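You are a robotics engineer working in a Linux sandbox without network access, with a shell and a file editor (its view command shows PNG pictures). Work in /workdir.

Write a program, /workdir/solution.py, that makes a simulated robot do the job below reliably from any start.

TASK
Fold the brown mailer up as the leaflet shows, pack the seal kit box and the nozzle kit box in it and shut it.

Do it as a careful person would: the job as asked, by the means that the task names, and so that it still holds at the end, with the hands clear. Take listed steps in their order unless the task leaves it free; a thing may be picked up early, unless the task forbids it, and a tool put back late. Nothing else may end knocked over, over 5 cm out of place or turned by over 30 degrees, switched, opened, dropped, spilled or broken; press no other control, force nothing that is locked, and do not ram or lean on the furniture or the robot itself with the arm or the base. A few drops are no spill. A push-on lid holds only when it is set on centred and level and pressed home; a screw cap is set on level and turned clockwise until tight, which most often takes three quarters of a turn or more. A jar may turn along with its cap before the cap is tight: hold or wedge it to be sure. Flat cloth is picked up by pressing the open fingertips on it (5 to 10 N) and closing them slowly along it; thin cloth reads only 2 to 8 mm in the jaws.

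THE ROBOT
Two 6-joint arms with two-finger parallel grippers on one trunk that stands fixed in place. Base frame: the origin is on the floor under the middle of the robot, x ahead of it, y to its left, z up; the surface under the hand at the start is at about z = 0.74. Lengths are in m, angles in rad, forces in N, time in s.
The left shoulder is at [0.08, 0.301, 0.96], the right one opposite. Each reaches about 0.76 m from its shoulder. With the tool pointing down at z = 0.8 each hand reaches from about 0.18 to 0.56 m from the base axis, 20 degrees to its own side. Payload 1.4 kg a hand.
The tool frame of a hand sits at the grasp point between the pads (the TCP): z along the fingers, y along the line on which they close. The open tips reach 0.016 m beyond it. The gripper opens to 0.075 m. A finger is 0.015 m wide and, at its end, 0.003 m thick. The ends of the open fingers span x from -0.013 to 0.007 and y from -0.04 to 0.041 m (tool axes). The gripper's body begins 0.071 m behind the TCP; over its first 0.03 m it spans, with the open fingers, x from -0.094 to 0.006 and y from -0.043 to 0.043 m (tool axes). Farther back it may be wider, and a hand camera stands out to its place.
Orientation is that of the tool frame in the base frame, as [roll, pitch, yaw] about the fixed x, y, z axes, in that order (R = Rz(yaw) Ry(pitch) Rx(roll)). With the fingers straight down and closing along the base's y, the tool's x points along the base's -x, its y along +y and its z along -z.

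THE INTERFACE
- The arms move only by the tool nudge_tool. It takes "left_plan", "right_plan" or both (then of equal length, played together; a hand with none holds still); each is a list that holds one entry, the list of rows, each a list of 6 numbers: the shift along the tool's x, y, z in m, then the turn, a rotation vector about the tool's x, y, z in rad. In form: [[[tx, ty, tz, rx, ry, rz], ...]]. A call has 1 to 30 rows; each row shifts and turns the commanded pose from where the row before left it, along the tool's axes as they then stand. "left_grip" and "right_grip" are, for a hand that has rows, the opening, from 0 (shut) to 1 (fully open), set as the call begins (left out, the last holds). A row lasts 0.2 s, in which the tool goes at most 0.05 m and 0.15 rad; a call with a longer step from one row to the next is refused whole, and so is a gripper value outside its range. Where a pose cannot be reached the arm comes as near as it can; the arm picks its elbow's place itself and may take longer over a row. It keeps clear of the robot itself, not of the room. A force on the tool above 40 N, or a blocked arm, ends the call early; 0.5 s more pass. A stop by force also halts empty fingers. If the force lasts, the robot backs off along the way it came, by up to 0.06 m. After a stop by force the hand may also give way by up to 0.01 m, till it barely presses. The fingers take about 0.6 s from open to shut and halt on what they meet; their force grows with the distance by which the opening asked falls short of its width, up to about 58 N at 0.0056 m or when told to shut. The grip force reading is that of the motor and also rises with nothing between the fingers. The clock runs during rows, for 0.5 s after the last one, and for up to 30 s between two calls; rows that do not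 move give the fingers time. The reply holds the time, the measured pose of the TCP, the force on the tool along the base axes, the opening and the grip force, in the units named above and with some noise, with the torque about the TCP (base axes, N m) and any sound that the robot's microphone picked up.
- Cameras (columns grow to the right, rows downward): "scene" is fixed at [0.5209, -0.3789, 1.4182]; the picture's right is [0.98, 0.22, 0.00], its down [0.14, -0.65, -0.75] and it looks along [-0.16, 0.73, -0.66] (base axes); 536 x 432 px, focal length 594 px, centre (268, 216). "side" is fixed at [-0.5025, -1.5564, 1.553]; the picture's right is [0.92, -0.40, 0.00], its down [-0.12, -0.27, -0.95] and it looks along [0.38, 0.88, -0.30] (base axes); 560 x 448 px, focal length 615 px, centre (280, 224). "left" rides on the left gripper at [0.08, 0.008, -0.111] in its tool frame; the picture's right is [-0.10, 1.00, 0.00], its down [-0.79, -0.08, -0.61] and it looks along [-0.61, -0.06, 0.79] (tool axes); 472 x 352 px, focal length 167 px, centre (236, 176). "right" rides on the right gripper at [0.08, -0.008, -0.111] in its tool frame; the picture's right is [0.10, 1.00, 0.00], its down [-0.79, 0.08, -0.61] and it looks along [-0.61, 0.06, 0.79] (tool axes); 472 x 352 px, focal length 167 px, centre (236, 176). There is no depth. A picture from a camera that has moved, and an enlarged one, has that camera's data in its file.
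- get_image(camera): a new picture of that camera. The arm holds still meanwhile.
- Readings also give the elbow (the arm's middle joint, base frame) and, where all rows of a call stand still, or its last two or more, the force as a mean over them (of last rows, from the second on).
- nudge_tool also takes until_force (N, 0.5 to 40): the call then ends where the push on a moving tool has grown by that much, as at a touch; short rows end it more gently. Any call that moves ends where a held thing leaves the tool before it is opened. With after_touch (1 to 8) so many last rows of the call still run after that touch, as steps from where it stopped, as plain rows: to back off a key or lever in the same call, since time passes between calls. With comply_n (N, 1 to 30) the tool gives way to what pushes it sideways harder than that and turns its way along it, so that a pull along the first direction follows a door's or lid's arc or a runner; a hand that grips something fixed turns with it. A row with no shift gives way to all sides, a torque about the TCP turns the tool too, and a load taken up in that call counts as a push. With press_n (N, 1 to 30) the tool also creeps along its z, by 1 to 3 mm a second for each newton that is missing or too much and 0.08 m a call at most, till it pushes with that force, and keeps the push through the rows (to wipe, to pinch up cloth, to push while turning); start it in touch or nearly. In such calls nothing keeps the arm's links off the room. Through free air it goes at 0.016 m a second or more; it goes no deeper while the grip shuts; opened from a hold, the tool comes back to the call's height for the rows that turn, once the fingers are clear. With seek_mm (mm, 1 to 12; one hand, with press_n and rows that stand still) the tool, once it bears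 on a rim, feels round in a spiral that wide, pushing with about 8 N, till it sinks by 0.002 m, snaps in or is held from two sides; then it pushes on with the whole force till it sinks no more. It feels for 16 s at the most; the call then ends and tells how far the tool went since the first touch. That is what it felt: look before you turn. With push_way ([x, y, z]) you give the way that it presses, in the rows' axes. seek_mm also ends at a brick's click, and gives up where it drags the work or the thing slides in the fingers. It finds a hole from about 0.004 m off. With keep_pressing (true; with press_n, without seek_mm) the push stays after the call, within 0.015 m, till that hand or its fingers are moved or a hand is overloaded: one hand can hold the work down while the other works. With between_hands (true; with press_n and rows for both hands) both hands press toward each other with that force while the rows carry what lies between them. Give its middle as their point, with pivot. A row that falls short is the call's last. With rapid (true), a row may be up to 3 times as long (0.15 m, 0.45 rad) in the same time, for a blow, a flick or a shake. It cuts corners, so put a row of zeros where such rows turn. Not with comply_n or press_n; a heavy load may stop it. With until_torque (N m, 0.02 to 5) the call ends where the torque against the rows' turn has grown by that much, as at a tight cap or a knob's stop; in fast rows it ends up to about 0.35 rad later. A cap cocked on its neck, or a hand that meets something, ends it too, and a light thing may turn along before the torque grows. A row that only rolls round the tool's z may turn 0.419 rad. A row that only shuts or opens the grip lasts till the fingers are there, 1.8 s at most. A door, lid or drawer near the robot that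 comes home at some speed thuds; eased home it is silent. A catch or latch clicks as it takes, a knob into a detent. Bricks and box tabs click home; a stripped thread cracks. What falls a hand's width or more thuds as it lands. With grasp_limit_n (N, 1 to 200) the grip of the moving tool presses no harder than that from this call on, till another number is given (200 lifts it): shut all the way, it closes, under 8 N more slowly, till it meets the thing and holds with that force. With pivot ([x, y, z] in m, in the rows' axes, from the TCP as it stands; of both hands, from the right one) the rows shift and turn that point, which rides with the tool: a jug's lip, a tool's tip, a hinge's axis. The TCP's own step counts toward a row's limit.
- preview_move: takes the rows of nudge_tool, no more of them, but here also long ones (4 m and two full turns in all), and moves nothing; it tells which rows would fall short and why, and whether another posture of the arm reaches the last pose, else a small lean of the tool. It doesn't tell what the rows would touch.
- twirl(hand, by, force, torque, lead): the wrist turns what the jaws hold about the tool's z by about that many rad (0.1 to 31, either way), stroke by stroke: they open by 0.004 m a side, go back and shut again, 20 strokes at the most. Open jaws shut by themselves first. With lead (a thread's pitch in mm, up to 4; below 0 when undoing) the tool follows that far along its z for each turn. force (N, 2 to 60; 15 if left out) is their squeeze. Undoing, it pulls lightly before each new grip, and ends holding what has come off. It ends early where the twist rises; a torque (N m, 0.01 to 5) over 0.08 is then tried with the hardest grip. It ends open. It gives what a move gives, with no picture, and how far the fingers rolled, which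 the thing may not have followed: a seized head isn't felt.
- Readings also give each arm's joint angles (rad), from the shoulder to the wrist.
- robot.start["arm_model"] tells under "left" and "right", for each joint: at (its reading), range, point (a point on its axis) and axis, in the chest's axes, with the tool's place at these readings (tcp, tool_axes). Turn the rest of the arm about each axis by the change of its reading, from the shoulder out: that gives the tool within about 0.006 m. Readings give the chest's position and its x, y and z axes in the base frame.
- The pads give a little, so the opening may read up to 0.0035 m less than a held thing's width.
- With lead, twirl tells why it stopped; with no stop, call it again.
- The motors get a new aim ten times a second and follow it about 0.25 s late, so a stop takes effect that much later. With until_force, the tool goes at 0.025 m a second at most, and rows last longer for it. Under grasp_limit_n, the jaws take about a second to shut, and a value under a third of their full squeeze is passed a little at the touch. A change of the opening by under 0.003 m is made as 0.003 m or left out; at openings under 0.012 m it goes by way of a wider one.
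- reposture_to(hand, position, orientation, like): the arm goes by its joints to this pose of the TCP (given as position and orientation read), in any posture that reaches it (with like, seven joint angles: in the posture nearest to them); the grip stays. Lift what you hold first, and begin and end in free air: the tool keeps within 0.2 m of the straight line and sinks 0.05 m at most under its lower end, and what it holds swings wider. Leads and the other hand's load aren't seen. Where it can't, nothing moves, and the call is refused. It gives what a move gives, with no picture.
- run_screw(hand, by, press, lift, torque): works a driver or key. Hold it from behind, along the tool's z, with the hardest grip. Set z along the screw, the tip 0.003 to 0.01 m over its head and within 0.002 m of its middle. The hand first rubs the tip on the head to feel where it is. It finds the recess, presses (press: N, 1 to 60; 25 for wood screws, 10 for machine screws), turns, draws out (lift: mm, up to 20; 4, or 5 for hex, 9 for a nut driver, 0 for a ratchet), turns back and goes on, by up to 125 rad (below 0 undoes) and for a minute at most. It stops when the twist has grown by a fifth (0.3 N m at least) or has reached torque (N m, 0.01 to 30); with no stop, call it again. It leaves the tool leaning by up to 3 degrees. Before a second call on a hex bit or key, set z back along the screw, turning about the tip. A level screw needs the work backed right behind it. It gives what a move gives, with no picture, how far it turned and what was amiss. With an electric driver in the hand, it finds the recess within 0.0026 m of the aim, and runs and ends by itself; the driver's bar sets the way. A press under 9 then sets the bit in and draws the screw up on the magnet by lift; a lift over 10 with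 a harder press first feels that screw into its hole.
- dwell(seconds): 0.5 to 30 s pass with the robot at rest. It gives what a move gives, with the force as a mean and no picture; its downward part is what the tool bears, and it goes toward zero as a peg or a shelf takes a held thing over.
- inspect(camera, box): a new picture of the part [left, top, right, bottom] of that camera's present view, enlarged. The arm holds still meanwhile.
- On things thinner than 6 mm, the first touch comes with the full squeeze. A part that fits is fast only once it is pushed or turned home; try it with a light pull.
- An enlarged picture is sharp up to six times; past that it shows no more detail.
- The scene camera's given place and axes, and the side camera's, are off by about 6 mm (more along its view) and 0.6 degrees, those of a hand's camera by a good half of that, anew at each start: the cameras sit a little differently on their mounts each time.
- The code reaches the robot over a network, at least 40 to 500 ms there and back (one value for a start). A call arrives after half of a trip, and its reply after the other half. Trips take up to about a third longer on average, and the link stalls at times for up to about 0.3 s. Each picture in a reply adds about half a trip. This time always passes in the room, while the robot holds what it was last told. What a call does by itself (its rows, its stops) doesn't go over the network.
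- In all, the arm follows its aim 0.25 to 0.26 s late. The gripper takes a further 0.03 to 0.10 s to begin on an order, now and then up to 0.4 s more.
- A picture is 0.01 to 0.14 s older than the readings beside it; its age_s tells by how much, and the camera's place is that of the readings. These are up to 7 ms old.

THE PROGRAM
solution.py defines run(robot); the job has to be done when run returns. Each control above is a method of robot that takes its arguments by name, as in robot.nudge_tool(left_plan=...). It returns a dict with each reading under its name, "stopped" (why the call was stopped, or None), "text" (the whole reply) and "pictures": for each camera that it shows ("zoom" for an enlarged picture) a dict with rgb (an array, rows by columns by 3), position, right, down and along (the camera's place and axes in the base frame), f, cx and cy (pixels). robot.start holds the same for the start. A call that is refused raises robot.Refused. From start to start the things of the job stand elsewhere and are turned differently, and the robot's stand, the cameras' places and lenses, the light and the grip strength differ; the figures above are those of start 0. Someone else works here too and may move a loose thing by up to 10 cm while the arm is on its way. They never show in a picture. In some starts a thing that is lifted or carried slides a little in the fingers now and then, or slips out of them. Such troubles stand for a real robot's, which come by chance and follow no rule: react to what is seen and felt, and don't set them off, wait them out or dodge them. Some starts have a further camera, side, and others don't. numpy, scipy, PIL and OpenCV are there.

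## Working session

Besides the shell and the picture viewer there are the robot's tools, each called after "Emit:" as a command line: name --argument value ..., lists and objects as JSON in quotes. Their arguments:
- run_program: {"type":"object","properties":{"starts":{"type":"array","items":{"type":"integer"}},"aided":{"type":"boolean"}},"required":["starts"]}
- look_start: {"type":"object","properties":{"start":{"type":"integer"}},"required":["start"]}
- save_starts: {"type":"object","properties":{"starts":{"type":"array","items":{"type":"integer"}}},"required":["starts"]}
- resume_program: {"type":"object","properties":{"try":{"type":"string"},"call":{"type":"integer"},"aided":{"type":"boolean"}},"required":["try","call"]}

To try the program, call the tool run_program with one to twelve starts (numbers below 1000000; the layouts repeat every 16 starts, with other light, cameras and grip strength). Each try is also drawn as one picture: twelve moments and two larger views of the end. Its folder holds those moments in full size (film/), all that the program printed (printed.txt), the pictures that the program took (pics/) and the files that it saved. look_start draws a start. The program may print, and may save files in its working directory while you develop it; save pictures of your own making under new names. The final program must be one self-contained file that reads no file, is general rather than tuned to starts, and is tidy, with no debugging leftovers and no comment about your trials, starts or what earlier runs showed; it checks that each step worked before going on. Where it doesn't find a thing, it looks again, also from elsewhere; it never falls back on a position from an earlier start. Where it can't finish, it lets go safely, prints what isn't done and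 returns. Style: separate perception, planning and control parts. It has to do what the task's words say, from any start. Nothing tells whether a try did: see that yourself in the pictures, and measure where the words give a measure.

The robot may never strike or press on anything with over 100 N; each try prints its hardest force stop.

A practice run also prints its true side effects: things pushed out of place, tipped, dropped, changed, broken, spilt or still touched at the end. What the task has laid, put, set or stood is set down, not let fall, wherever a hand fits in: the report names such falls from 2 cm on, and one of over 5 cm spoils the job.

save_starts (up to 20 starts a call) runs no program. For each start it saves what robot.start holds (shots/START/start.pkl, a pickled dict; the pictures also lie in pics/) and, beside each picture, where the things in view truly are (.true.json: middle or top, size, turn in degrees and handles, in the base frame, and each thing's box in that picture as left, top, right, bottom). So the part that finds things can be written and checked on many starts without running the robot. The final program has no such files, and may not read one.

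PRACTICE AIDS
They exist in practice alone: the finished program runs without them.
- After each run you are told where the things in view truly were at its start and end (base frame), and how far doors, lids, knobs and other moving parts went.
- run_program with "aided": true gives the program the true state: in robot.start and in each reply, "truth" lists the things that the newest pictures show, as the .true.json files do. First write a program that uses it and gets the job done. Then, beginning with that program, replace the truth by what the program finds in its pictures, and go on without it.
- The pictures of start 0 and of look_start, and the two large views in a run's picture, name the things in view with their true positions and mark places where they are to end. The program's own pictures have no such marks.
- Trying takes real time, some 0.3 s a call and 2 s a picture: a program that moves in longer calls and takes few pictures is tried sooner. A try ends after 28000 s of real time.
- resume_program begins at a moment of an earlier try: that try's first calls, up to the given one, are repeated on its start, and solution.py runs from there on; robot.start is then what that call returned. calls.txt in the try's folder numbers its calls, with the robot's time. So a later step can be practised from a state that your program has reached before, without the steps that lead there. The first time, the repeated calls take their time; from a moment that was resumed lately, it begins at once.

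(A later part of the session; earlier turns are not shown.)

```bash
cd /workdir && cat p/f_plan.py
```

```text
# ======================================================================================
# Planning: what is where, and clear ways for the arms
# ======================================================================================

class Ground:
    """Heights of whatever stands round the work place, as a map of the table's plane."""
    CELL, LOW, SHAPE = 10.0, vec(-200, -900), (130, 180)

    def __init__(self, heights, table):
        self.heights, self.table = heights, table
        self.tops = np.full(self.SHAPE, -1000.0)
        for cells, drop in ((1, 0), (2, 15), (3, 40)):
            spread = cv2.dilate(heights, cv2.getStructuringElement(cv2.MORPH_ELLIPSE, (2 * cells + 1,) * 2))
            self.tops = np.maximum(self.tops, np.where(spread > 0, TABLE_Z + spread - drop, -1000))

    @classmethod
    def centres(cls):
        return np.stack(np.indices(cls.SHAPE), -1) * cls.CELL + cls.LOW

    def at(self, values, points):
        cells = np.rint((points[..., :2] - self.LOW) / self.CELL).astype(int)
        return values.ravel()[np.ravel_multi_index((cells[..., 0], cells[..., 1]), self.SHAPE, "clip")]

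    def clearance(self, points):
        return (points[..., 2] - self.at(self.tops, points)).min(-1)


@dataclass
class Scene:
    """The mailer's pose and crease angles, what lies in it (points in its frame), and the surroundings."""
    mailer: np.ndarray
    angles: dict
    ground: Ground
    contents: np.ndarray = field(default_factory=lambda: np.zeros((0, 3)))

    def points(self):
        return apply(self.mailer, np.vstack([card_points(self.angles), self.contents]))


def room_clearance(parts, ground):
    """Room left between an arm and the table, the things on it and the robot's own trunk."""
    fingers, rest = parts_points(parts[:2]), parts_points(parts[2:])
    both = np.concatenate([fingers, rest], -2)
    trunk = np.maximum(both[..., 0] - TRUNK_FRONT, both[..., 2] - TRUNK_TOP).min(-1) - 20
    return np.minimum(np.minimum(trunk, rest[..., 2].min(-1) - TABLE_Z - 4), ground.clearance(both))


def arm_gap(parts, other):
    """Room left between an arm and the points of the other one, beyond what the robot insists on."""
    return np.minimum(parts_distance(parts[:2], other) - 12, parts_distance(parts[2:], other) - 30)


class Router:
    """Finds ways through free air for one arm while everything else stands still."""
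    ROOM = 12

    def __init__(self, hand, opening, scene, other_arm, load=None):
        self.hand, self.opening, self.ground, self.other_arm = hand, opening, scene.ground, other_arm
        self.card, self.load = scene.points(), load
        self.random = np.random.default_rng(0)

    def clearance(self, q, stride=3):
        parts = arm_parts(self.hand, q, self.opening)
        room = [parts_distance(parts, self.card[::stride]) - BOARD / 2, room_clearance(parts, self.ground) + 8,
                arm_gap(parts, self.other_arm) + 8, place_of(parts[2][1])[..., 2] - TABLE_Z,
                np.where(joint_margin(q) > .05, np.inf, -100)]
        if self.load:
            solid, grip = self.load
            places = parts[2][1] @ grip
            points = apply(places, solid.points)
            room += [solid.distance(places, self.card[::stride]), self.ground.clearance(points),
                     points[..., 2].min(-1) - TABLE_Z]
        return np.min(room, 0)

    def way_out(self, q, bends=2):
        """Corner points of the way from a tight place into free air that keeps the most room, in few straight pieces."""
        tool, steps = forward(self.hand, q), np.arange(0, 160, 6.0)
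        here = self.clearance(q[None], 1)[0]
        if here > self.ROOM + 3:
            return [q]
        ways = vec(*[(0, 0, -1)] + [way for way in itertools.product((0, 1, -1), (0, 1, -1), (-3, -1.2, -.3)) if any(way[:2])])
        ways = np.vstack([unit(ways) @ tool[:3, :3].T, Z])
        paths = solve(self.hand, pose(ways[:, None] * steps[:, None]) @ tool)
        room = np.array([self.clearance(path, 1) for path in paths])
        least = np.minimum.accumulate(np.c_[room[:, 1], room[:, 1:]], 1)
        score = np.minimum(least - here, 2) - .004 * steps - .1 * np.linalg.norm(ways - ways[0], axis=1)[:, None]
        usable = least > min(here - 1.5, 3)
        done = usable & (room > self.ROOM + 3)
        if done.any():
            return [q, paths.reshape(-1, 6)[np.where(done, score, -np.inf).argmax()]]
        usable[:, :2] = False
        if not bends or not usable.any():
            raise Trouble(f"the {self.hand} hand has no clear way in or out")
        return [q] + self.way_out(paths.reshape(-1, 6)[np.where(usable, score + room + .05 * steps, -np.inf).argmax()], bends - 1)

    @staticmethod
    def line(a, b):
        return np.linspace(a, b, int(np.abs((b - a) * (5, 5, 4, 3, 2.5, 1.2)).sum() * 6) + 2)

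    def free(self, a, b):
        return self.clearance(self.line(a, b)).min() > self.ROOM

    def connect(self, start, goal):
        """Corner points of a way between two postures, found by growing a tree from each."""
        if self.free(start, goal):
            return [start, goal]
        trees = [[(start, None)], [(goal, None)]]
        for attempt in range(1200):
            aim = start + self.random.random() * (goal - start) + self.random.normal(0, .25 + attempt / 1500, 6)
            ends = []
            for tree in trees[::1 if attempt % 2 else -1]:
                near = min(tree, key=lambda node: np.abs(node[0] - aim).sum())
                line = self.line(near[0], aim)
                reached = np.argmin(np.r_[self.clearance(line)[1:] > self.ROOM, False])
                if not reached:
                    break
                tree.append((line[reached], near))
                ends.append(line[reached])
                aim = ends[0]
            if len(ends) == 2 and np.allclose(*ends):
                return self.shorten(self.branch(trees[0][-1])[::-1] + self.branch(trees[1][-1])[1:])
        raise Trouble(f"the {self.hand} arm has no clear way")

    @staticmethod
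    def branch(node):
        return [node[0]] + (Router.branch(node[1]) if node[1] else [])

    def shorten(self, corners):
        for _ in range(3):
            points = [p for a, b in zip(corners, corners[1:]) for p in np.linspace(a, b, 3, endpoint=False)] + corners[-1:]
            corners, at = points[:1], 0
            while at < len(points) - 1:
                at = next((k for k in range(len(points) - 1, at + 1, -1) if self.free(points[at], points[k])), at + 1)
                corners.append(points[at])
        return corners

    def route(self, start, goal):
        """Hand poses for the way through free air, and for the way in to the goal."""
        leave, arrive = self.way_out(start), self.way_out(goal)[::-1]
        corners = self.connect(leave[-1], arrive[0])
        through = leave + [q for a, b in zip(corners, corners[1:]) for q in self.line(a, b)[1:]]
        return forward(self.hand, np.array(through)), forward(self.hand, np.array(arrive))


# ======================================================================================
# Planning: choosing among ways to make a stroke
# ======================================================================================

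@dataclass
class Strokes:
    """Candidates for one stroke of a hand, in the mailer's frame. Axis 0 counts candidates, axis 1 stations.

    `states` are the crease angles at each station. The fingertips may touch the panels in `touched`,
    and the whole fingers those in `held`.
    """
    tools: np.ndarray
    openings: np.ndarray
    states: list
    cost: np.ndarray
    touched: tuple = ()
    held: tuple = ()
    notes: dict = field(default_factory=dict)

    def __post_init__(self):
        self.openings = np.broadcast_to(self.openings, self.tools.shape[:2]).astype(float)
        self.cost = np.broadcast_to(self.cost, len(self.tools)).astype(float)

    def __len__(self):
        return len(self.tools)

    def __getitem__(self, which):
        return replace(self, tools=self.tools[which], openings=self.openings[which], cost=self.cost[which],
                       notes={name: values[which] for name, values in self.notes.items()})

    def keep(self, room, least, enough, weight):
        """Drops the candidates with too little room and charges the others for what they lack."""
        return replace(self, cost=self.cost + weight * (1 - np.minimum(room / enough, 1)) ** 2)[room >= least]

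    def __add__(self, other):
        def both(a, b):
            return np.concatenate([a, b])
        return replace(self, tools=both(self.tools, other.tools), openings=both(self.openings, other.openings),
                       cost=both(self.cost, other.cost), notes={name: both(self.notes[name], other.notes[name]) for name in self.notes})

    def first_notes(self):
        return {name: values[0] for name, values in self.notes.items()}

    def best(self, count):
        return self[np.argsort(self.cost)[:count]]


def clear_of_card(strokes, hand, contents):
    """The candidates whose hand touches the card only where it should."""
    room = np.full(len(strokes), np.inf)
    for station in np.argsort(-np.abs(np.arange(len(strokes.states)) - len(strokes.states) / 2)):
        alive = np.flatnonzero(room >= 1)
        state = strokes.states[station]
        others = [name for name in PANELS if name not in strokes.touched + strokes.held]
        apart_from, touched = np.vstack([card_points(state, others), contents]), card_points(state, strokes.touched)
        everything = np.vstack([card_points(state), contents])[::3]
        for some in np.array_split(alive, len(alive) // 200 + 1) if len(alive) else ():
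            tools = strokes.tools[some, station]
            fingers = finger_parts(tools, strokes.openings[some, station])
            tips = cKDTree(np.vstack([place_of(places) for _, places in fingers]))
            near = np.vstack([apart_from[tips.query(apart_from, distance_upper_bound=125)[0] < 125],
                              touched[tips.query(touched)[0] > 18]])
            room[some] = np.min([room[some], parts_distance(fingers, near) - BOARD / 2,
                                 (PALM[hand].distance(tools, everything) - BOARD / 2) * .6 - 1], 0)
    return strokes.keep(room, 1, 8, 3)


def within_reach(strokes, hand, mailer):
    margin = joint_margin(solve(hand, mailer @ strokes.tools)).min(1)
    return strokes.keep(margin, .08, .3, 1.5)


def clear_of_room(strokes, hand, scene):
    parts = arm_parts(hand, solve(hand, scene.mailer @ strokes.tools), strokes.openings)
    return strokes.keep(room_clearance(parts, scene.ground).min(1), 0, 15, 1.5)


def arm_clear_of_card(strokes, hand, scene):
    room = np.full(len(strokes), np.inf)
    for station, state in enumerate(strokes.states):
        parts = arm_parts(hand, solve(hand, scene.mailer @ strokes.tools[:, station]), 0.0)
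        room = np.minimum(room, parts_distance(parts[3:], apply(scene.mailer, card_points(state)[::5])))
    return strokes.keep(room, 8, 20, 1)


def feasible(strokes, hand, scene):
    """The candidates that this arm can make, cheapest first."""
    strokes = clear_of_room(within_reach(strokes, hand, scene.mailer), hand, scene)
    return arm_clear_of_card(clear_of_card(strokes, hand, scene.contents).best(300), hand, scene).best(300)


def swept_points(strokes, hand, mailer, until=None):
    """Points on the arm through the stations of the first candidate."""
    parts = arm_parts(hand, solve(hand, mailer @ strokes.tools[0, :until]), strokes.openings[0, :until])
    return parts_points(parts).reshape(-1, 3)


def clear_of_arm(strokes, hand, mailer, other_arm):
    parts = arm_parts(hand, solve(hand, mailer @ strokes.tools[:, 0]), strokes.openings[:, 0])
    return strokes.keep(arm_gap(parts, other_arm), 0, 20, 1.5)
```

```bash
cd /workdir && cat p/g_strokes.py
```

```text
# ======================================================================================
# Planning: the strokes that fold the card
# ======================================================================================

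def sprung_back(bend):
    """The angle at which a crease comes to rest after being held at this one."""
    return .65 * max(min(bend, 140) - 12, 0)


@dataclass
class Roll:
    """One hand raises a flap: a finger pins the card behind the crease while the other carries the edge round.

    The hand leans over and back several times, and takes the edge higher up on its finger each time.
    """
    flap: str
    length: float           # from the crease to the edge that is pushed
    spots: tuple            # places along the crease
    lean: float
    end: float
    held: tuple
    rest: float = 0.0       # the flap's angle before the lean

    @property
    def behind(self):
        """How far behind the crease the card is pinned."""
        return min(FULL_OPENING - 4.5 - self.length * cos(max(self.rest - 12, 0)), 20)

    def carried(self, lean):
        """The angle to which the flap is carried if its edge does not slide on the finger."""
        return min(self.end, lean + np.degrees(np.arcsin(min(1, sin(self.rest) + self.behind / self.length * sin(lean)))))

    def opening(self, lean, angle):
        return max(self.behind * cos(lean) + self.length * cos(angle - lean), BOARD)

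    def tool(self, notes, lean, opening, height=0.0):
        """The hand's pose, and the point of it that pins the card."""
        panel = PANELS[self.flap]
        spot, flip, pitch = (np.asarray(notes[name]) for name in ("spot", "flip", "pitch"))
        across = np.multiply.outer(flip, panel.axis)
        upright = pose(axes=np.stack([across, np.cross(-Z, across), np.broadcast_to(-Z, across.shape)], -1))
        pin = np.stack([TIP_HALF_WIDTH * np.sign(pitch), -np.sign(upright[..., :3, 1] @ panel.out) * opening / 2, 0 * flip], -1)
        on_card = panel.pivot - self.behind * panel.out + np.multiply.outer(spot, np.abs(panel.axis)) + (BOARD / 2 + height) * Z
        return pose(on_card) @ turn(panel.axis, lean) @ upright @ turn(Y, -pitch) @ pose(-pin), pin

    def strokes(self, angles):
        notes = dict(zip(("spot", "flip", "pitch"), grid(self.spots, (1, -1), np.arange(-40, 46, 5))))
        first, last = replace(self, rest=angles[self.flap]), replace(self, rest=sprung_back(self.end) / 2)
        lean, rest = self.lean, sprung_back(self.end)
        stations = [(first, 0, FULL_OPENING, 30, first.rest), (first, -3, FULL_OPENING, 0, first.rest),
                    (first, lean, self.opening(lean, lean), 0, lean), (last, 0, FULL_OPENING, 0, last.rest),
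                    (last, lean, last.opening(lean, self.end), 0, self.end), (last, lean / 2, FULL_OPENING, 5, rest)]
        return Strokes(np.stack([station[0].tool(notes, *station[1:4])[0] for station in stations], 1),
                       [station[2] for station in stations], [{**angles, self.flap: station[4]} for station in stations],
                       (notes["pitch"] / 35) ** 2, held=self.held, notes=notes)


def edge_grasps(notes, y, outward):
    """Hand poses that take a panel of the flat blank by its faces, over an edge that runs along x."""
    across = np.multiply.outer(notes["flip"], X)
    inward = np.broadcast_to(-outward * Y, across.shape)
    axes = np.stack([across, np.cross(inward, across), inward], -1)
    return pose(np.multiply.outer(notes["x"], X) + (0, y, BOARD / 2), axes) @ turn(Y, notes["pitch"])


def wall_holds(angles):
    """Ways to take the raised front wall by its faces."""
    notes = dict(zip(("x", "flip", "pitch"), grid((-50, -28, 28, 50), (1, -1), (-30, -15, 0, 15, 30))))
    tools = panel_poses({"front": np.clip(angles["front"], 80, 90)})["front"] @ edge_grasps(notes, 24 - LID_Y, -1)
    return Strokes(np.stack([tools @ pose(-40 * Z), tools], 1), 26, [angles] * 2, (notes["pitch"] / 35) ** 2 + (notes["x"] / 100) ** 2,
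                   held=("front",), notes=notes)


@lru_cache
def attitudes(most_lean=60):
    """Hand orientations all round, leaning up to so far from straight down, with their leans."""
    rows = [(lean, toward, roll) for lean in np.arange(0, most_lean + 1, 10.0)
            for toward in np.linspace(0, 360, max(1, round(28 * sin(lean))), endpoint=False) for roll in range(0, 360, 15)]
    lean, toward, roll = np.array(rows).T
    return turn(heading(toward + 90), lean) @ turn(Z, roll) @ TOOL_DOWN, lean


def crease_moment(flap, angle, rest):
    """What it takes to hold a crease at this angle, in N mm."""
    panel = PANELS[flap]
    length = np.ptp(panel.outline[np.abs((panel.outline - panel.hinge) @ panel.outward) < 2] @ panel.axis[:2])
    return .022 * length * max(0, min(angle, 140) - max(rest, sprung_back(angle)))


def shank(pad, back):
    """Points along the edges of the lower part of the fingers; pad and back scale a finger's thickness along y."""
    return np.vstack([along_edges([(x0, y * TIP_THICKNESS, 0), (x1, y * 7.5, -31), (x2, y * 16, -63)], 3.5, False)
                      for x0, x1, x2 in ((6.3, 6.3, 6.3), (-6, -31, -63)) for y in (pad, back)])


def from_behind(flap, place, axes, spot, points, gap=0.0):
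    """Poses with these axes at which the points just touch the outer face of a panel, their origin behind `spot`."""
    axes = pose(axes=inverse(place) @ axes)
    points = points @ axes[..., :3, :3].swapaxes(-1, -2)
    depth = np.where(PANELS[flap].covers(points[..., :2] + spot[..., None, :]), points[..., 2], 0).max(-1)
    return place @ pose(np.concatenate([spot, -(depth + gap)[..., None]], -1), axes)


@dataclass
class Sweep:
    """The shut fingers push a flap round its crease from behind while the other hand holds the card down."""
    flap: str
    spots: tuple            # where the fingertips push, as points of the flat blank
    end: float
    angles: dict

    def state(self, angle):
        return {**self.angles, self.flap: angle}

    def axes(self, notes, angle):
        crease = panel_poses(self.angles)[self.flap][:3, :3] @ PANELS[self.flap].axis
        return turn(crease, notes["follow"] * (angle - self.angles[self.flap])) @ notes["axes"]

    def tool(self, notes, angle, gap=0.0):
        return from_behind(self.flap, panel_poses(self.state(angle))[self.flap], self.axes(notes, angle), notes["spot"], shank(1, -1), gap)

    def normal(self, angle):
        return panel_poses(self.state(angle))[self.flap][:3, 2]

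    def force(self, notes, angle):
        panel = PANELS[self.flap]
        lever = (notes["spot"] - panel.hinge) @ panel.outward
        return crease_moment(self.flap, angle, self.angles[self.flap]) / lever * self.normal(angle)

    def strokes(self):
        axes, _ = attitudes()
        which, spot, follow = grid(range(len(axes)), range(len(self.spots)), (0, .2, .4, .6))
        notes = {"axes": axes[which.astype(int)], "spot": vec(*self.spots)[spot.astype(int)], "follow": follow}
        stations = [(self.angles[self.flap], 8)] + [(angle, 0) for angle in np.linspace(self.angles[self.flap], self.end, 5)]
        tips_lead = np.all([self.axes(notes, angle)[:, :3, 2] @ self.normal(angle) > sin(np.interp(angle, (0, 110), (-25, 12)))
                            for angle, _ in stations], 0)
        notes = {name: values[tips_lead] for name, values in notes.items()}
        tools = np.stack([self.tool(notes, *station) for station in stations], 1)
        return Strokes(tools, 0, [self.state(angle) for angle, _ in stations],
                       (1 + tools[:, :, 2, 2]).mean(1) + .2 * spot[tips_lead] + .5 * notes["follow"], held=(self.flap,), notes=notes)


@dataclass
class Hoist:
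    """One hand takes the raised tuck flap, draws the lid and the back wall up by it and bows the wall over."""
    angles: dict
    DEPTH = 30
    FARTHEST = 8            # the station at which the crease is left to set

    def stations(self, lean):
        """Angles of back wall, lid and tuck flap, and the force across the lid."""
        way = [(self.angles["back"], 0, lean, 0), (15, 6, lean, 1), (35, 7, lean, 1.2), (55, 7, lean, 1.3), (75, 7, lean / 2, 1.4),
               (95, 6, 0, 1.6), (114, 5, 5, 1.8), (130, 5, 15, 1.9), (146, 5, 28, 2), (115, 2, 12, .8), (88, 0, 0, 0)]
        return [(back, lid, 90 + lean - back - lid, force) for back, lid, lean, force in way]

    def state(self, station):
        return {**self.angles, **dict(zip(("back", "lid", "tuck"), station))}

    def tool(self, notes, station):
        return panel_poses(self.state(station))["tuck"] @ edge_grasps(notes, TUCK_END - self.DEPTH, 1)

    @staticmethod
    def force(station):
        return apply(turn(X, station[0] + station[1]), (0, .5, station[3]))

    def strokes(self, lean):
        notes = dict(zip(("x", "flip", "pitch"), grid((-30, 0, 30), (1, -1), (-30, -15, 0, 15, 30))))
        notes["lean"] = np.full(len(notes["x"]), float(lean))
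        stations = self.stations(lean)
        stations = stations[:1] + stations + stations[-1:]
        tools = np.stack([self.tool(notes, station) for station in stations], 1)
        tools[:, [0, -1]] = tools[:, [0, -1]] @ pose(-(self.DEPTH + 10) * Z)
        return Strokes(tools, [56, 56] + [BOARD] * (len(stations) - 3) + [30], [self.state(station) for station in stations],
                       (notes["pitch"] / 30) ** 2 + (notes["x"] / 40) ** 2 + (lean / 30) ** 2, held=("tuck",), notes=notes)


@dataclass
class Wrap:
    """One finger scoops a side up by its inner wall and folds that over; the other backs the outer wall for the pinch."""
    side: str
    angles: dict
    REACH = 40              # how far from its crease the inner wall is pushed

    def stations(self):
        """Angle of the outer wall, fold of the inner wall against it, the hand's lean, and its opening unless that follows."""
        rest = self.angles[self.side + " top"] + self.angles[self.side + " inner"]
        return [(0, rest, 52, 0), (6, max(rest, 30), 52, 0), (15, max(rest, 33), 50, 12), (25, max(rest, 36), 48, 26),
                (37, max(rest, 39), 46, 40), (50, max(rest, 42), 45, 54), (65, 48, 45, 66), (80, 56, 45, 75), (90, 72, 45, None),
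                (90, 90, 40, None), (90, 105, 34, None), (90, 120, 27, None), (90, 135, 20, None), (90, 150, 12, None),
                (90, 165, 6, None), (90, 180, 0, None)]

    def state(self, station):
        return {**self.angles, self.side + " outer": station[0], self.side + " top": station[1] / 2, self.side + " inner": station[1] / 2}

    def tool(self, notes, station):
        """The hand's pose and opening."""
        s, (_, _, lean, opening), flip = SIDES[self.side], station, np.asarray(notes["flip"])
        axes = turn(Y, s * lean) @ turn(Z, 90 * s * flip) @ TOOL_DOWN @ turn(Y, notes["pitch"])
        spot = np.stack([np.full(flip.shape, s * (INNER_X + self.REACH)), notes["y"]], -1)
        finger = shank(0, 1) * np.stack([flip ** 0, flip, flip ** 0], -1)[..., None, :]
        tool = from_behind(self.side + " inner", panel_poses(self.state(station))[self.side + " inner"], axes, spot, finger)
        if opening is None:
            opening = np.minimum((OUTER_X + BOARD / 2 - s * tool[..., 0, 3]) / cos(lean), FULL_OPENING)
        return tool @ pose(np.multiply.outer(-flip * opening / 2, Y)), opening + 0 * flip

    def force(self, station):
        outer, fold = station[:2]
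        return turn(PANELS[self.side + " outer"].axis, min(outer + fold / 2, 120))[:3, 2] * min(outer / 30, 1.3)

    def strokes(self):
        notes = dict(zip(("y", "flip", "pitch"), grid((-24, -12, 0, 12), (1, -1), range(-40, 41, 10))))
        stations = self.stations()
        stations = stations[:2] + stations[3::2]
        tools, openings = (np.stack(part, 1) for part in zip(*(self.tool(notes, station) for station in stations)))
        tools = np.concatenate([pose(30 * SIDES[self.side] * X + 4 * Z) @ tools[:, :1], tools], 1)
        return Strokes(tools, np.c_[openings[:, 0], openings], [self.state(station) for station in stations[:1] + stations],
                       (notes["pitch"] / 35) ** 2 + (notes["y"] / 30) ** 2,
                       held=tuple(f"{self.side} {name}" for name in ("outer", "top", "inner", "front ear", "back ear")), notes=notes)


def pins(spots, states):
    """Ways to hold the card down with the shut fingertips. Each spot is a point, with a cost for holding there."""
    axes, lean = (values[::2] for values in attitudes(40))
    spot, which = (values.astype(int) for values in grid(range(len(spots)), range(len(axes))))
    spots, axes = vec(*spots)[spot], axes[which]
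    corner = -np.clip(axes[:, 2, :3] * 8, -1, 1) * (TIP_HALF_WIDTH, TIP_THICKNESS, 0)
    tools = pose(spots[:, :3], axes) @ pose(-corner)
    return Strokes(np.repeat(tools[:, None], len(states), 1), 0, states, spots[:, 3] + (lean[which] / 45) ** 2,
                   touched=("floor",) + tuple(f"{side} {name}" for side in SIDES for name in ("outer", "top", "inner")), notes={"at": corner})


def choose_carry(goal, scene):
    """The hand and the hold with which the mailer is drawn toward `goal`, and how far that gets."""
    holds = wall_holds(scene.angles)
    clear = {hand: clear_of_card(holds, hand, scene.contents) for hand in HANDS}
    for part in (1, .7, .5, .3):
        places = np.array([inverse(scene.mailer) @ blend(scene.mailer, goal, t) for t in np.linspace(0, part, 6)])
        options = []
        for hand, hold in clear.items():
            tools = np.concatenate([hold.tools[:, :1], places @ hold.tools[:, 1:], places[-1] @ hold.tools[:, :1]], 1)
            moved = replace(hold, tools=tools, openings=hold.openings[0, 0])
            options.append((hand, clear_of_room(within_reach(moved, hand, scene.mailer), hand, scene).best(1)))
        options = [option for option in options if len(option[1])]
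        if options:
            return *min(options, key=lambda option: option[1].cost[0]), blend(scene.mailer, goal, part)
    raise Trouble("no arm can draw the mailer there")


def choose_pair(strokes, holds, scene, until=None):
    """The hand and candidate for a stroke, and the candidate for the other hand to hold the card meanwhile."""
    best, least = None, np.inf
    for hand in HANDS:
        options = feasible(strokes, hand, scene)
        holders = feasible(holds, OTHER[hand], scene) if len(options) else []
        log('   options', hand, len(options), options.cost[:1], len(holders))
        for number in np.unique(np.geomspace(1, len(options), 14).astype(int) - 1) if len(holders) else ():
            option = options[number:number + 1]
            if option.cost[0] + holders.cost[0] < least:
                hold = clear_of_arm(holders, OTHER[hand], scene.mailer, swept_points(option, hand, scene.mailer, until)).best(1)
                if len(hold) and option.cost[0] + hold.cost[0] < least:
                    best, least = (hand, option, hold), option.cost[0] + hold.cost[0]
    if best is None:
        raise Trouble("the arms cannot make the stroke together")
    return best


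def choose(kinds, scene):
    """Of several kinds of stroke, each with its candidates: the kind, the hand and the candidate that do best."""
    options = [(kind, hand, feasible(strokes, hand, scene)[:1]) for kind, strokes in kinds for hand in HANDS]
    options = [option for option in options if len(option[2])]
    if not options:
        raise Trouble("no arm can make the stroke")
    return min(options, key=lambda option: option[2].cost[0])
```

```bash
cd /workdir && cat p/h_control.py p/j_job.py
```

```text
# ======================================================================================
# Control
# ======================================================================================

@dataclass
class Way:
    """A true pose for a hand in the base frame, and the force that its point `at` is to exert there."""
    tool: np.ndarray
    force: np.ndarray = field(default_factory=lambda: np.zeros(3))
    at: np.ndarray = field(default_factory=lambda: np.zeros(3))

    def toward(self, other, t):
        return Way(blend(self.tool, other.tool, t), self.force + t * (other.force - self.force),
                   self.at + t * (other.at - self.at))


class Arms:
    """Moves the hands along true poses and keeps the newest readings."""
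    MOST_LEAD = (95, 18)    # a command farther ahead of the hand than this counts as a blocked arm

    def __init__(self, robot):
        self.robot, self.reading = robot, robot.start
        self.models = {hand: ArmModel(hand, inverse(self.read(hand)) @ picture_pose(robot.start["pictures"][hand]))
                       for hand in HANDS}
        self.aim = {hand: self.read(hand) for hand in HANDS}
        self.last = {hand: Way(self.tool(hand)) for hand in HANDS}

    def call(self, name, **arguments):
        try:
            reply = getattr(self.robot, name)(**arguments)
        except self.robot.Refused as reason:
            raise Trouble(f"{name} was refused: {reason}") from None
        if "left_position" in reply:
            self.reading = reply
        return reply

    def read(self, hand):
        axes = Rotation.from_euler("xyz", self.reading[hand + "_orientation"]).as_matrix()
        return pose(np.multiply(self.reading[hand + "_position"], 1000), axes) @ pose(TCP_TO_TIP * Z)

    def joints(self, hand):
        return solve(hand, self.read(hand))

    def tool(self, hand):
        return self.models[hand].tool(self.joints(hand))

    def opening(self, hand):
        return self.reading[hand + "_gripper_width"] * 1000

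    def points(self, hand):
        return parts_points(arm_parts(hand, solve(hand, self.tool(hand)), self.opening(hand)))

    def wait(self, seconds):
        self.call("dwell", seconds=seconds)

    def move(self, ways, step=8, swing=7, rest=0, openings=None, **options):
        """Leads each hand through its list of ways, by `step` mm and `swing` degrees a row at the most."""
        rows = {hand: [] for hand in ways}
        for number in range(max(map(len, ways.values()))):
            goals = {hand: path[min(number, len(path) - 1)] for hand, path in ways.items()}
            count = 1 + int(max(max(*np.divide(apart(self.last[hand].tool, goal.tool), (step, swing)),
                                    np.linalg.norm(goal.force - self.last[hand].force) / 5) for hand, goal in goals.items()))
            for hand, goal in goals.items():
                rows[hand] += [self.last[hand].toward(goal, (k + 1) / count) for k in range(count)]
                self.last[hand] = goal
        rows = {hand: path + path[-1:] * rest for hand, path in rows.items()}
        grips = {hand + "_grip": float(np.clip(width / FULL_OPENING, 0, 1)) for hand, width in (openings or {}).items()}
        for first in range(0, max(map(len, rows.values())), 30):
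            plans = {hand + "_plan": [[self.row(hand, way) for way in path[first:first + 30]]] for hand, path in rows.items()}
            reply = self.call("nudge_tool", **plans, **(grips if first == 0 else {}), **options)
            for hand in ways:
                if reply["stopped"] or f"{hand} hand out of reach" in reply["text"]:
                    self.aim[hand] = self.read(hand)
                if reply["stopped"]:
                    self.last[hand] = Way(self.tool(hand))
            if reply["stopped"]:
                raise Trouble(f"a move ended early: {reply['stopped']}")

    def row(self, hand, way):
        """The next row of a plan: the step of the commanded TCP toward this way."""
        to_tcp = pose(-TCP_TO_TIP * Z)
        q = self.models[hand].command(way.tool)
        lead = give(hand, q, way.force, way.at)
        lead /= max(1, *np.divide(apart(forward(hand, q), forward(hand, q + lead)), self.MOST_LEAD))
        goal = forward(hand, np.clip(q + lead, JOINT_LOW + (.02, .02, .3, .02, .02, .02), JOINT_HIGH - .02))
        change = inverse(self.aim[hand] @ to_tcp) @ goal @ to_tcp
        shift, swing = place_of(change), to_rotvec(change)
        shift, swing = shift * 49 / max(np.linalg.norm(shift), 49), swing * .149 / max(np.linalg.norm(swing), .149)
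        self.aim[hand] = self.aim[hand] @ to_tcp @ pose(shift, from_rotvec(swing)) @ inverse(to_tcp)
        return [*(shift / 1000).tolist(), *swing.tolist()]

    def grip(self, hand, opening, force=200, rest=3):
        self.move({hand: [self.last[hand]]}, rest=rest, openings={hand: opening}, grasp_limit_n=force)

    def travel(self, hand, goal, opening, scene, load=None):
        """Takes a hand through free air to a pose. Its opening changes on the way, unless it carries a load."""
        def router(width):
            return Router(hand, width, scene, self.points(OTHER[hand]), load)

        def withdraw(width):
            corners = router(width).way_out(solve(hand, self.last[hand].tool))
            if len(corners) > 1:
                self.move({hand: [Way(forward(hand, q)) for q in corners[1:]]}, step=12)

        withdraw(self.opening(hand))
        if not load and abs(opening - self.opening(hand)) > 3:
            withdraw(max(opening, self.opening(hand)))
            self.grip(hand, opening, rest=2)
        through, arrive = router(opening).route(solve(hand, self.last[hand].tool), solve(hand, goal))
        self.move({hand: thin_out(list(through), 25, 7)}, step=25)
        if len(arrive) > 1:
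            self.move({hand: [Way(tool) for tool in arrive[1:]]}, step=10)


def thin_out(tools, step, swing):
    """Ways through just as many of the poses as keep them within a row of each other."""
    kept = [tools[0]]
    for before, tool in zip(tools, tools[1:]):
        if max(np.divide(apart(kept[-1], tool), (step, swing))) >= 1 and kept[-1] is not before:
            kept.append(before)
    return [Way(tool) for tool in kept + [tools[-1]]]


def picture_pose(picture):
    u, _, v = np.linalg.svd(np.c_[picture["right"], picture["down"], picture["along"]])
    return pose(np.multiply(picture["position"], 1000), u @ v)


# ======================================================================================
# The job
# ======================================================================================

PARKED = {hand: pose((270, -MIRROR[hand] * 360, 1000), TOOL_DOWN) for hand in HANDS}


class Job:
    def __init__(self, arms, scene):
        self.arms, self.scene = arms, scene

    def park(self, *hands):
        for hand in hands:
            if apart(self.arms.last[hand].tool, PARKED[hand])[0] > 5:
                self.arms.travel(hand, PARKED[hand], self.arms.opening(hand), self.scene)

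    def roll_up(self, roll, wait=10, squeeze=9, press=22):
        arms, mailer = self.arms, self.scene.mailer
        _, hand, stroke = choose([(roll, roll.strokes(self.scene.angles))], self.scene)
        notes = stroke.first_notes()
        log('roll', roll.flap, hand, notes, stroke.cost)

        def way(lean, opening, height=0.0, force=press, pull=0.0):
            tool, pin = roll.tool(notes, lean, opening, height)
            return Way(mailer @ tool, -force * Z - pull * mailer[:3, :3] @ PANELS[roll.flap].out, pin)

        roll = replace(roll, rest=self.scene.angles[roll.flap])
        self.park(OTHER[hand])
        arms.travel(hand, way(-3.5, FULL_OPENING, 12).tool, FULL_OPENING, self.scene)
        for _ in range(7):
            flat = roll.rest < 8
            leans = (-3.5, 0, 3, 6, 10, 18, 26, min(34, roll.lean)) if flat else np.linspace(0, roll.lean, 7)
            arms.move({hand: [way(leans[0], FULL_OPENING, force=0), way(leans[0], FULL_OPENING)]}, step=5)
            ways = [way(lean, roll.opening(lean, roll.carried(lean)) - 3, pull=3) for lean in leans]
            arms.move({hand: ways[:1]}, rest=5, openings={hand: 48 if flat else 0}, grasp_limit_n=squeeze)
            w0 = arms.opening(hand)
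            arms.move({hand: ways[1:]}, swing=2.5 if flat else 4.5, rest=1)
            self.tips(hand, f'rest {roll.rest:.0f} w0 {w0:.1f}')
            bend = roll.carried(leans[-1]) if arms.opening(hand) > 50 or not flat else 0
            if bend - leans[-1] > 40 and roll.end > 120:
                arms.move({hand: [way(roll.lean, BOARD)]}, step=10, rest=2, grasp_limit_n=2 * squeeze)
                if arms.opening(hand) < 20:
                    bend = roll.end
            if bend >= roll.end:
                arms.wait(wait)
                self.snap('held')
            arms.move({hand: [way(leans[-1] * .9, FULL_OPENING, 0, press / 2)]}, step=15, rest=1, openings={hand: FULL_OPENING},
                      grasp_limit_n=200)
            arms.move({hand: [way(leans[-1] * .6, FULL_OPENING, 0, 4), way(leans[-1] * .3, FULL_OPENING, 6, 0)]})
            roll = replace(roll, rest=max(roll.rest, sprung_back(bend) * (1 if bend >= roll.end else .85)))
            if bend >= roll.end:
                break
        self.scene.angles[roll.flap] = roll.rest
        self.look()
        self.snap('released')

    def hold_down(self, hand, hold, press=14):
        tool, at = self.scene.mailer @ hold.tools[0, 0], hold.notes["at"][0]
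        self.arms.travel(hand, pose(10 * Z) @ tool, hold.openings[0, 0], self.scene)
        self.arms.move({hand: [Way(tool, at=at), Way(tool, -press * Z, at)]}, step=5)

    def let_go(self, hand):
        tool = self.arms.last[hand].tool
        self.arms.move({hand: [Way(tool), Way(pose(10 * Z) @ tool)]})

    def sweep(self, sweep, spots, wait=10, beyond=10, watch=0):
        arms, mailer, start = self.arms, self.scene.mailer, sweep.angles[sweep.flap]
        strokes = sweep.strokes()
        hand, stroke, hold = choose_pair(strokes, pins(spots, strokes.states[1::2]), self.scene)
        notes = {name: values[0] for name, values in stroke.notes.items()}
        log('sweep', sweep.flap, hand, notes['spot'], notes['follow'], 'z', notes['axes'][:3, 2], 'x', notes['axes'][:3, 0], stroke.cost, 'hold', place_of(hold.tools[0, 0]), hold.tools[0, 0, :3, 0], hold.cost)

        def way(angle, gap=0.0):
            return Way(mailer @ sweep.tool(notes, angle, gap), mailer[:3, :3] @ sweep.force(notes, angle))

        self.park(*HANDS)
        self.hold_down(OTHER[hand], hold)
        arms.travel(hand, way(start, 8).tool, 0, self.scene)
        self.info('ready')
        path = np.linspace(start, sweep.end + beyond, 13)
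        for part in np.array_split(path, watch or 1):
            arms.move({hand: [way(angle) for angle in part]}, step=5)
            if watch: self.snap(f'{part[-1]:.0f}')
        arms.wait(wait)
        self.snap('held')
        back = [Way(way(angle).tool) for angle in np.linspace(sweep.end, sprung_back(sweep.end), 4)]
        arms.move({hand: back + [Way(way(sprung_back(sweep.end), 8).tool)]}, step=5)
        self.scene.angles[sweep.flap] = sprung_back(sweep.end)
        self.look()
        self.snap('released')
        self.let_go(OTHER[hand])

    def hoist(self, watch=0):
        arms, mailer, hoist = self.arms, self.scene.mailer, Hoist(dict(self.scene.angles))
        strokes = hoist.strokes(0) + hoist.strokes(12) + hoist.strokes(-10)
        spots = [(s * x, y, BOARD, (x - 130) / 20 - y / 100) for s in (1, -1) for x in (130, 138) for y in (-32, -18)]
        hand, stroke, hold = choose_pair(strokes, pins(spots, strokes.states[6:10]), self.scene)
        notes = stroke.first_notes()
        log('hoist', hand, notes, stroke.cost, 'hold', place_of(hold.tools[0, 0]), hold.tools[0, 0, :3, 0], hold.tools[0, 0, :3, 2], hold.cost)
        stations = hoist.stations(notes["lean"])
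        ways = [Way(mailer @ hoist.tool(notes, station), mailer[:3, :3] @ hoist.force(station), (TUCK_END - TUCK_Y - hoist.DEPTH) * Z) for station in stations]
        self.park(*HANDS)
        self.hold_down(OTHER[hand], hold, 18)
        arms.travel(hand, mailer @ stroke.tools[0, 0], stroke.openings[0, 0], self.scene)
        arms.move({hand: ways[:1]})
        arms.grip(hand, 0, rest=4)
        if arms.opening(hand) < .8 and 'DRY' not in globals():
            raise Trouble("the tuck flap is not in the hand")
        for k in range(1, len(ways)):
            arms.move({hand: ways[k:k + 1]}, step=10, swing=5)
            if watch and k in (1, 3, 5, 7, 8): self.snap(str(stations[k][:3]))
            if k == hoist.FARTHEST:
                arms.wait(10)
        arms.grip(hand, stroke.openings[0, -1])
        arms.move({hand: [Way(mailer @ stroke.tools[0, -1])]})
        self.scene.angles.update(back=82, lid=0, tuck=0)
        self.let_go(OTHER[hand])
        self.look()
        self.snap('released')

    def wrap_side(self, side, spots, watch=0):
        arms, mailer, wrap = self.arms, self.scene.mailer, Wrap(side, dict(self.scene.angles))
        strokes = wrap.strokes()
        hand, stroke, hold = choose_pair(strokes, pins(spots, strokes.states[1::3]), self.scene)
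        notes = stroke.first_notes()
        log('wrap', side, hand, notes, stroke.cost, 'hold', place_of(hold.tools[0, 0]), hold.tools[0, 0, :3, 0], hold.tools[0, 0, :3, 2], hold.cost)
        self.park(*HANDS)
        self.hold_down(OTHER[hand], hold)
        arms.travel(hand, mailer @ stroke.tools[0, 0], 0, self.scene)
        for k, station in enumerate(wrap.stations()):
            tool, opening = wrap.tool(notes, station)
            arms.move({hand: [Way(mailer @ tool, mailer[:3, :3] @ wrap.force(station))]}, step=9, openings={hand: opening}, grasp_limit_n=200)
            if watch and (k % 2 == 0 or k > 12): self.snap(str(station[:2]))
        arms.grip(hand, 0, 40, rest=5)
        self.snap('pinched')
        arms.grip(hand, 30)
        arms.move({hand: [Way(arms.last[hand].tool @ pose(-55 * Z))]})
        self.look()
        self.snap('released')
        self.let_go(OTHER[hand])

    def carry(self, goal):
        arms, start = self.arms, self.scene.mailer
        hand, hold, goal = choose_carry(goal, self.scene)
        above, grip = hold.tools[0, :2]
        log('carry', hand, {k: v[0] for k, v in hold.notes.items()}, hold.cost)
        self.park(OTHER[hand])
        arms.travel(hand, start @ above, hold.openings[0, 0], self.scene)
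        arms.move({hand: [Way(start @ grip)]})
        arms.grip(hand, 0, 20, rest=5)
        self.info('gripped')
        arms.move({hand: [Way(blend(start, goal, t) @ grip) for t in np.linspace(0, 1, 7)[1:]]}, step=10, swing=3, rest=1)
        self.scene.mailer = goal
        arms.grip(hand, hold.openings[0, 0])
        arms.move({hand: [Way(goal @ above)]})
        self.snap('carried')
        self.look()
```

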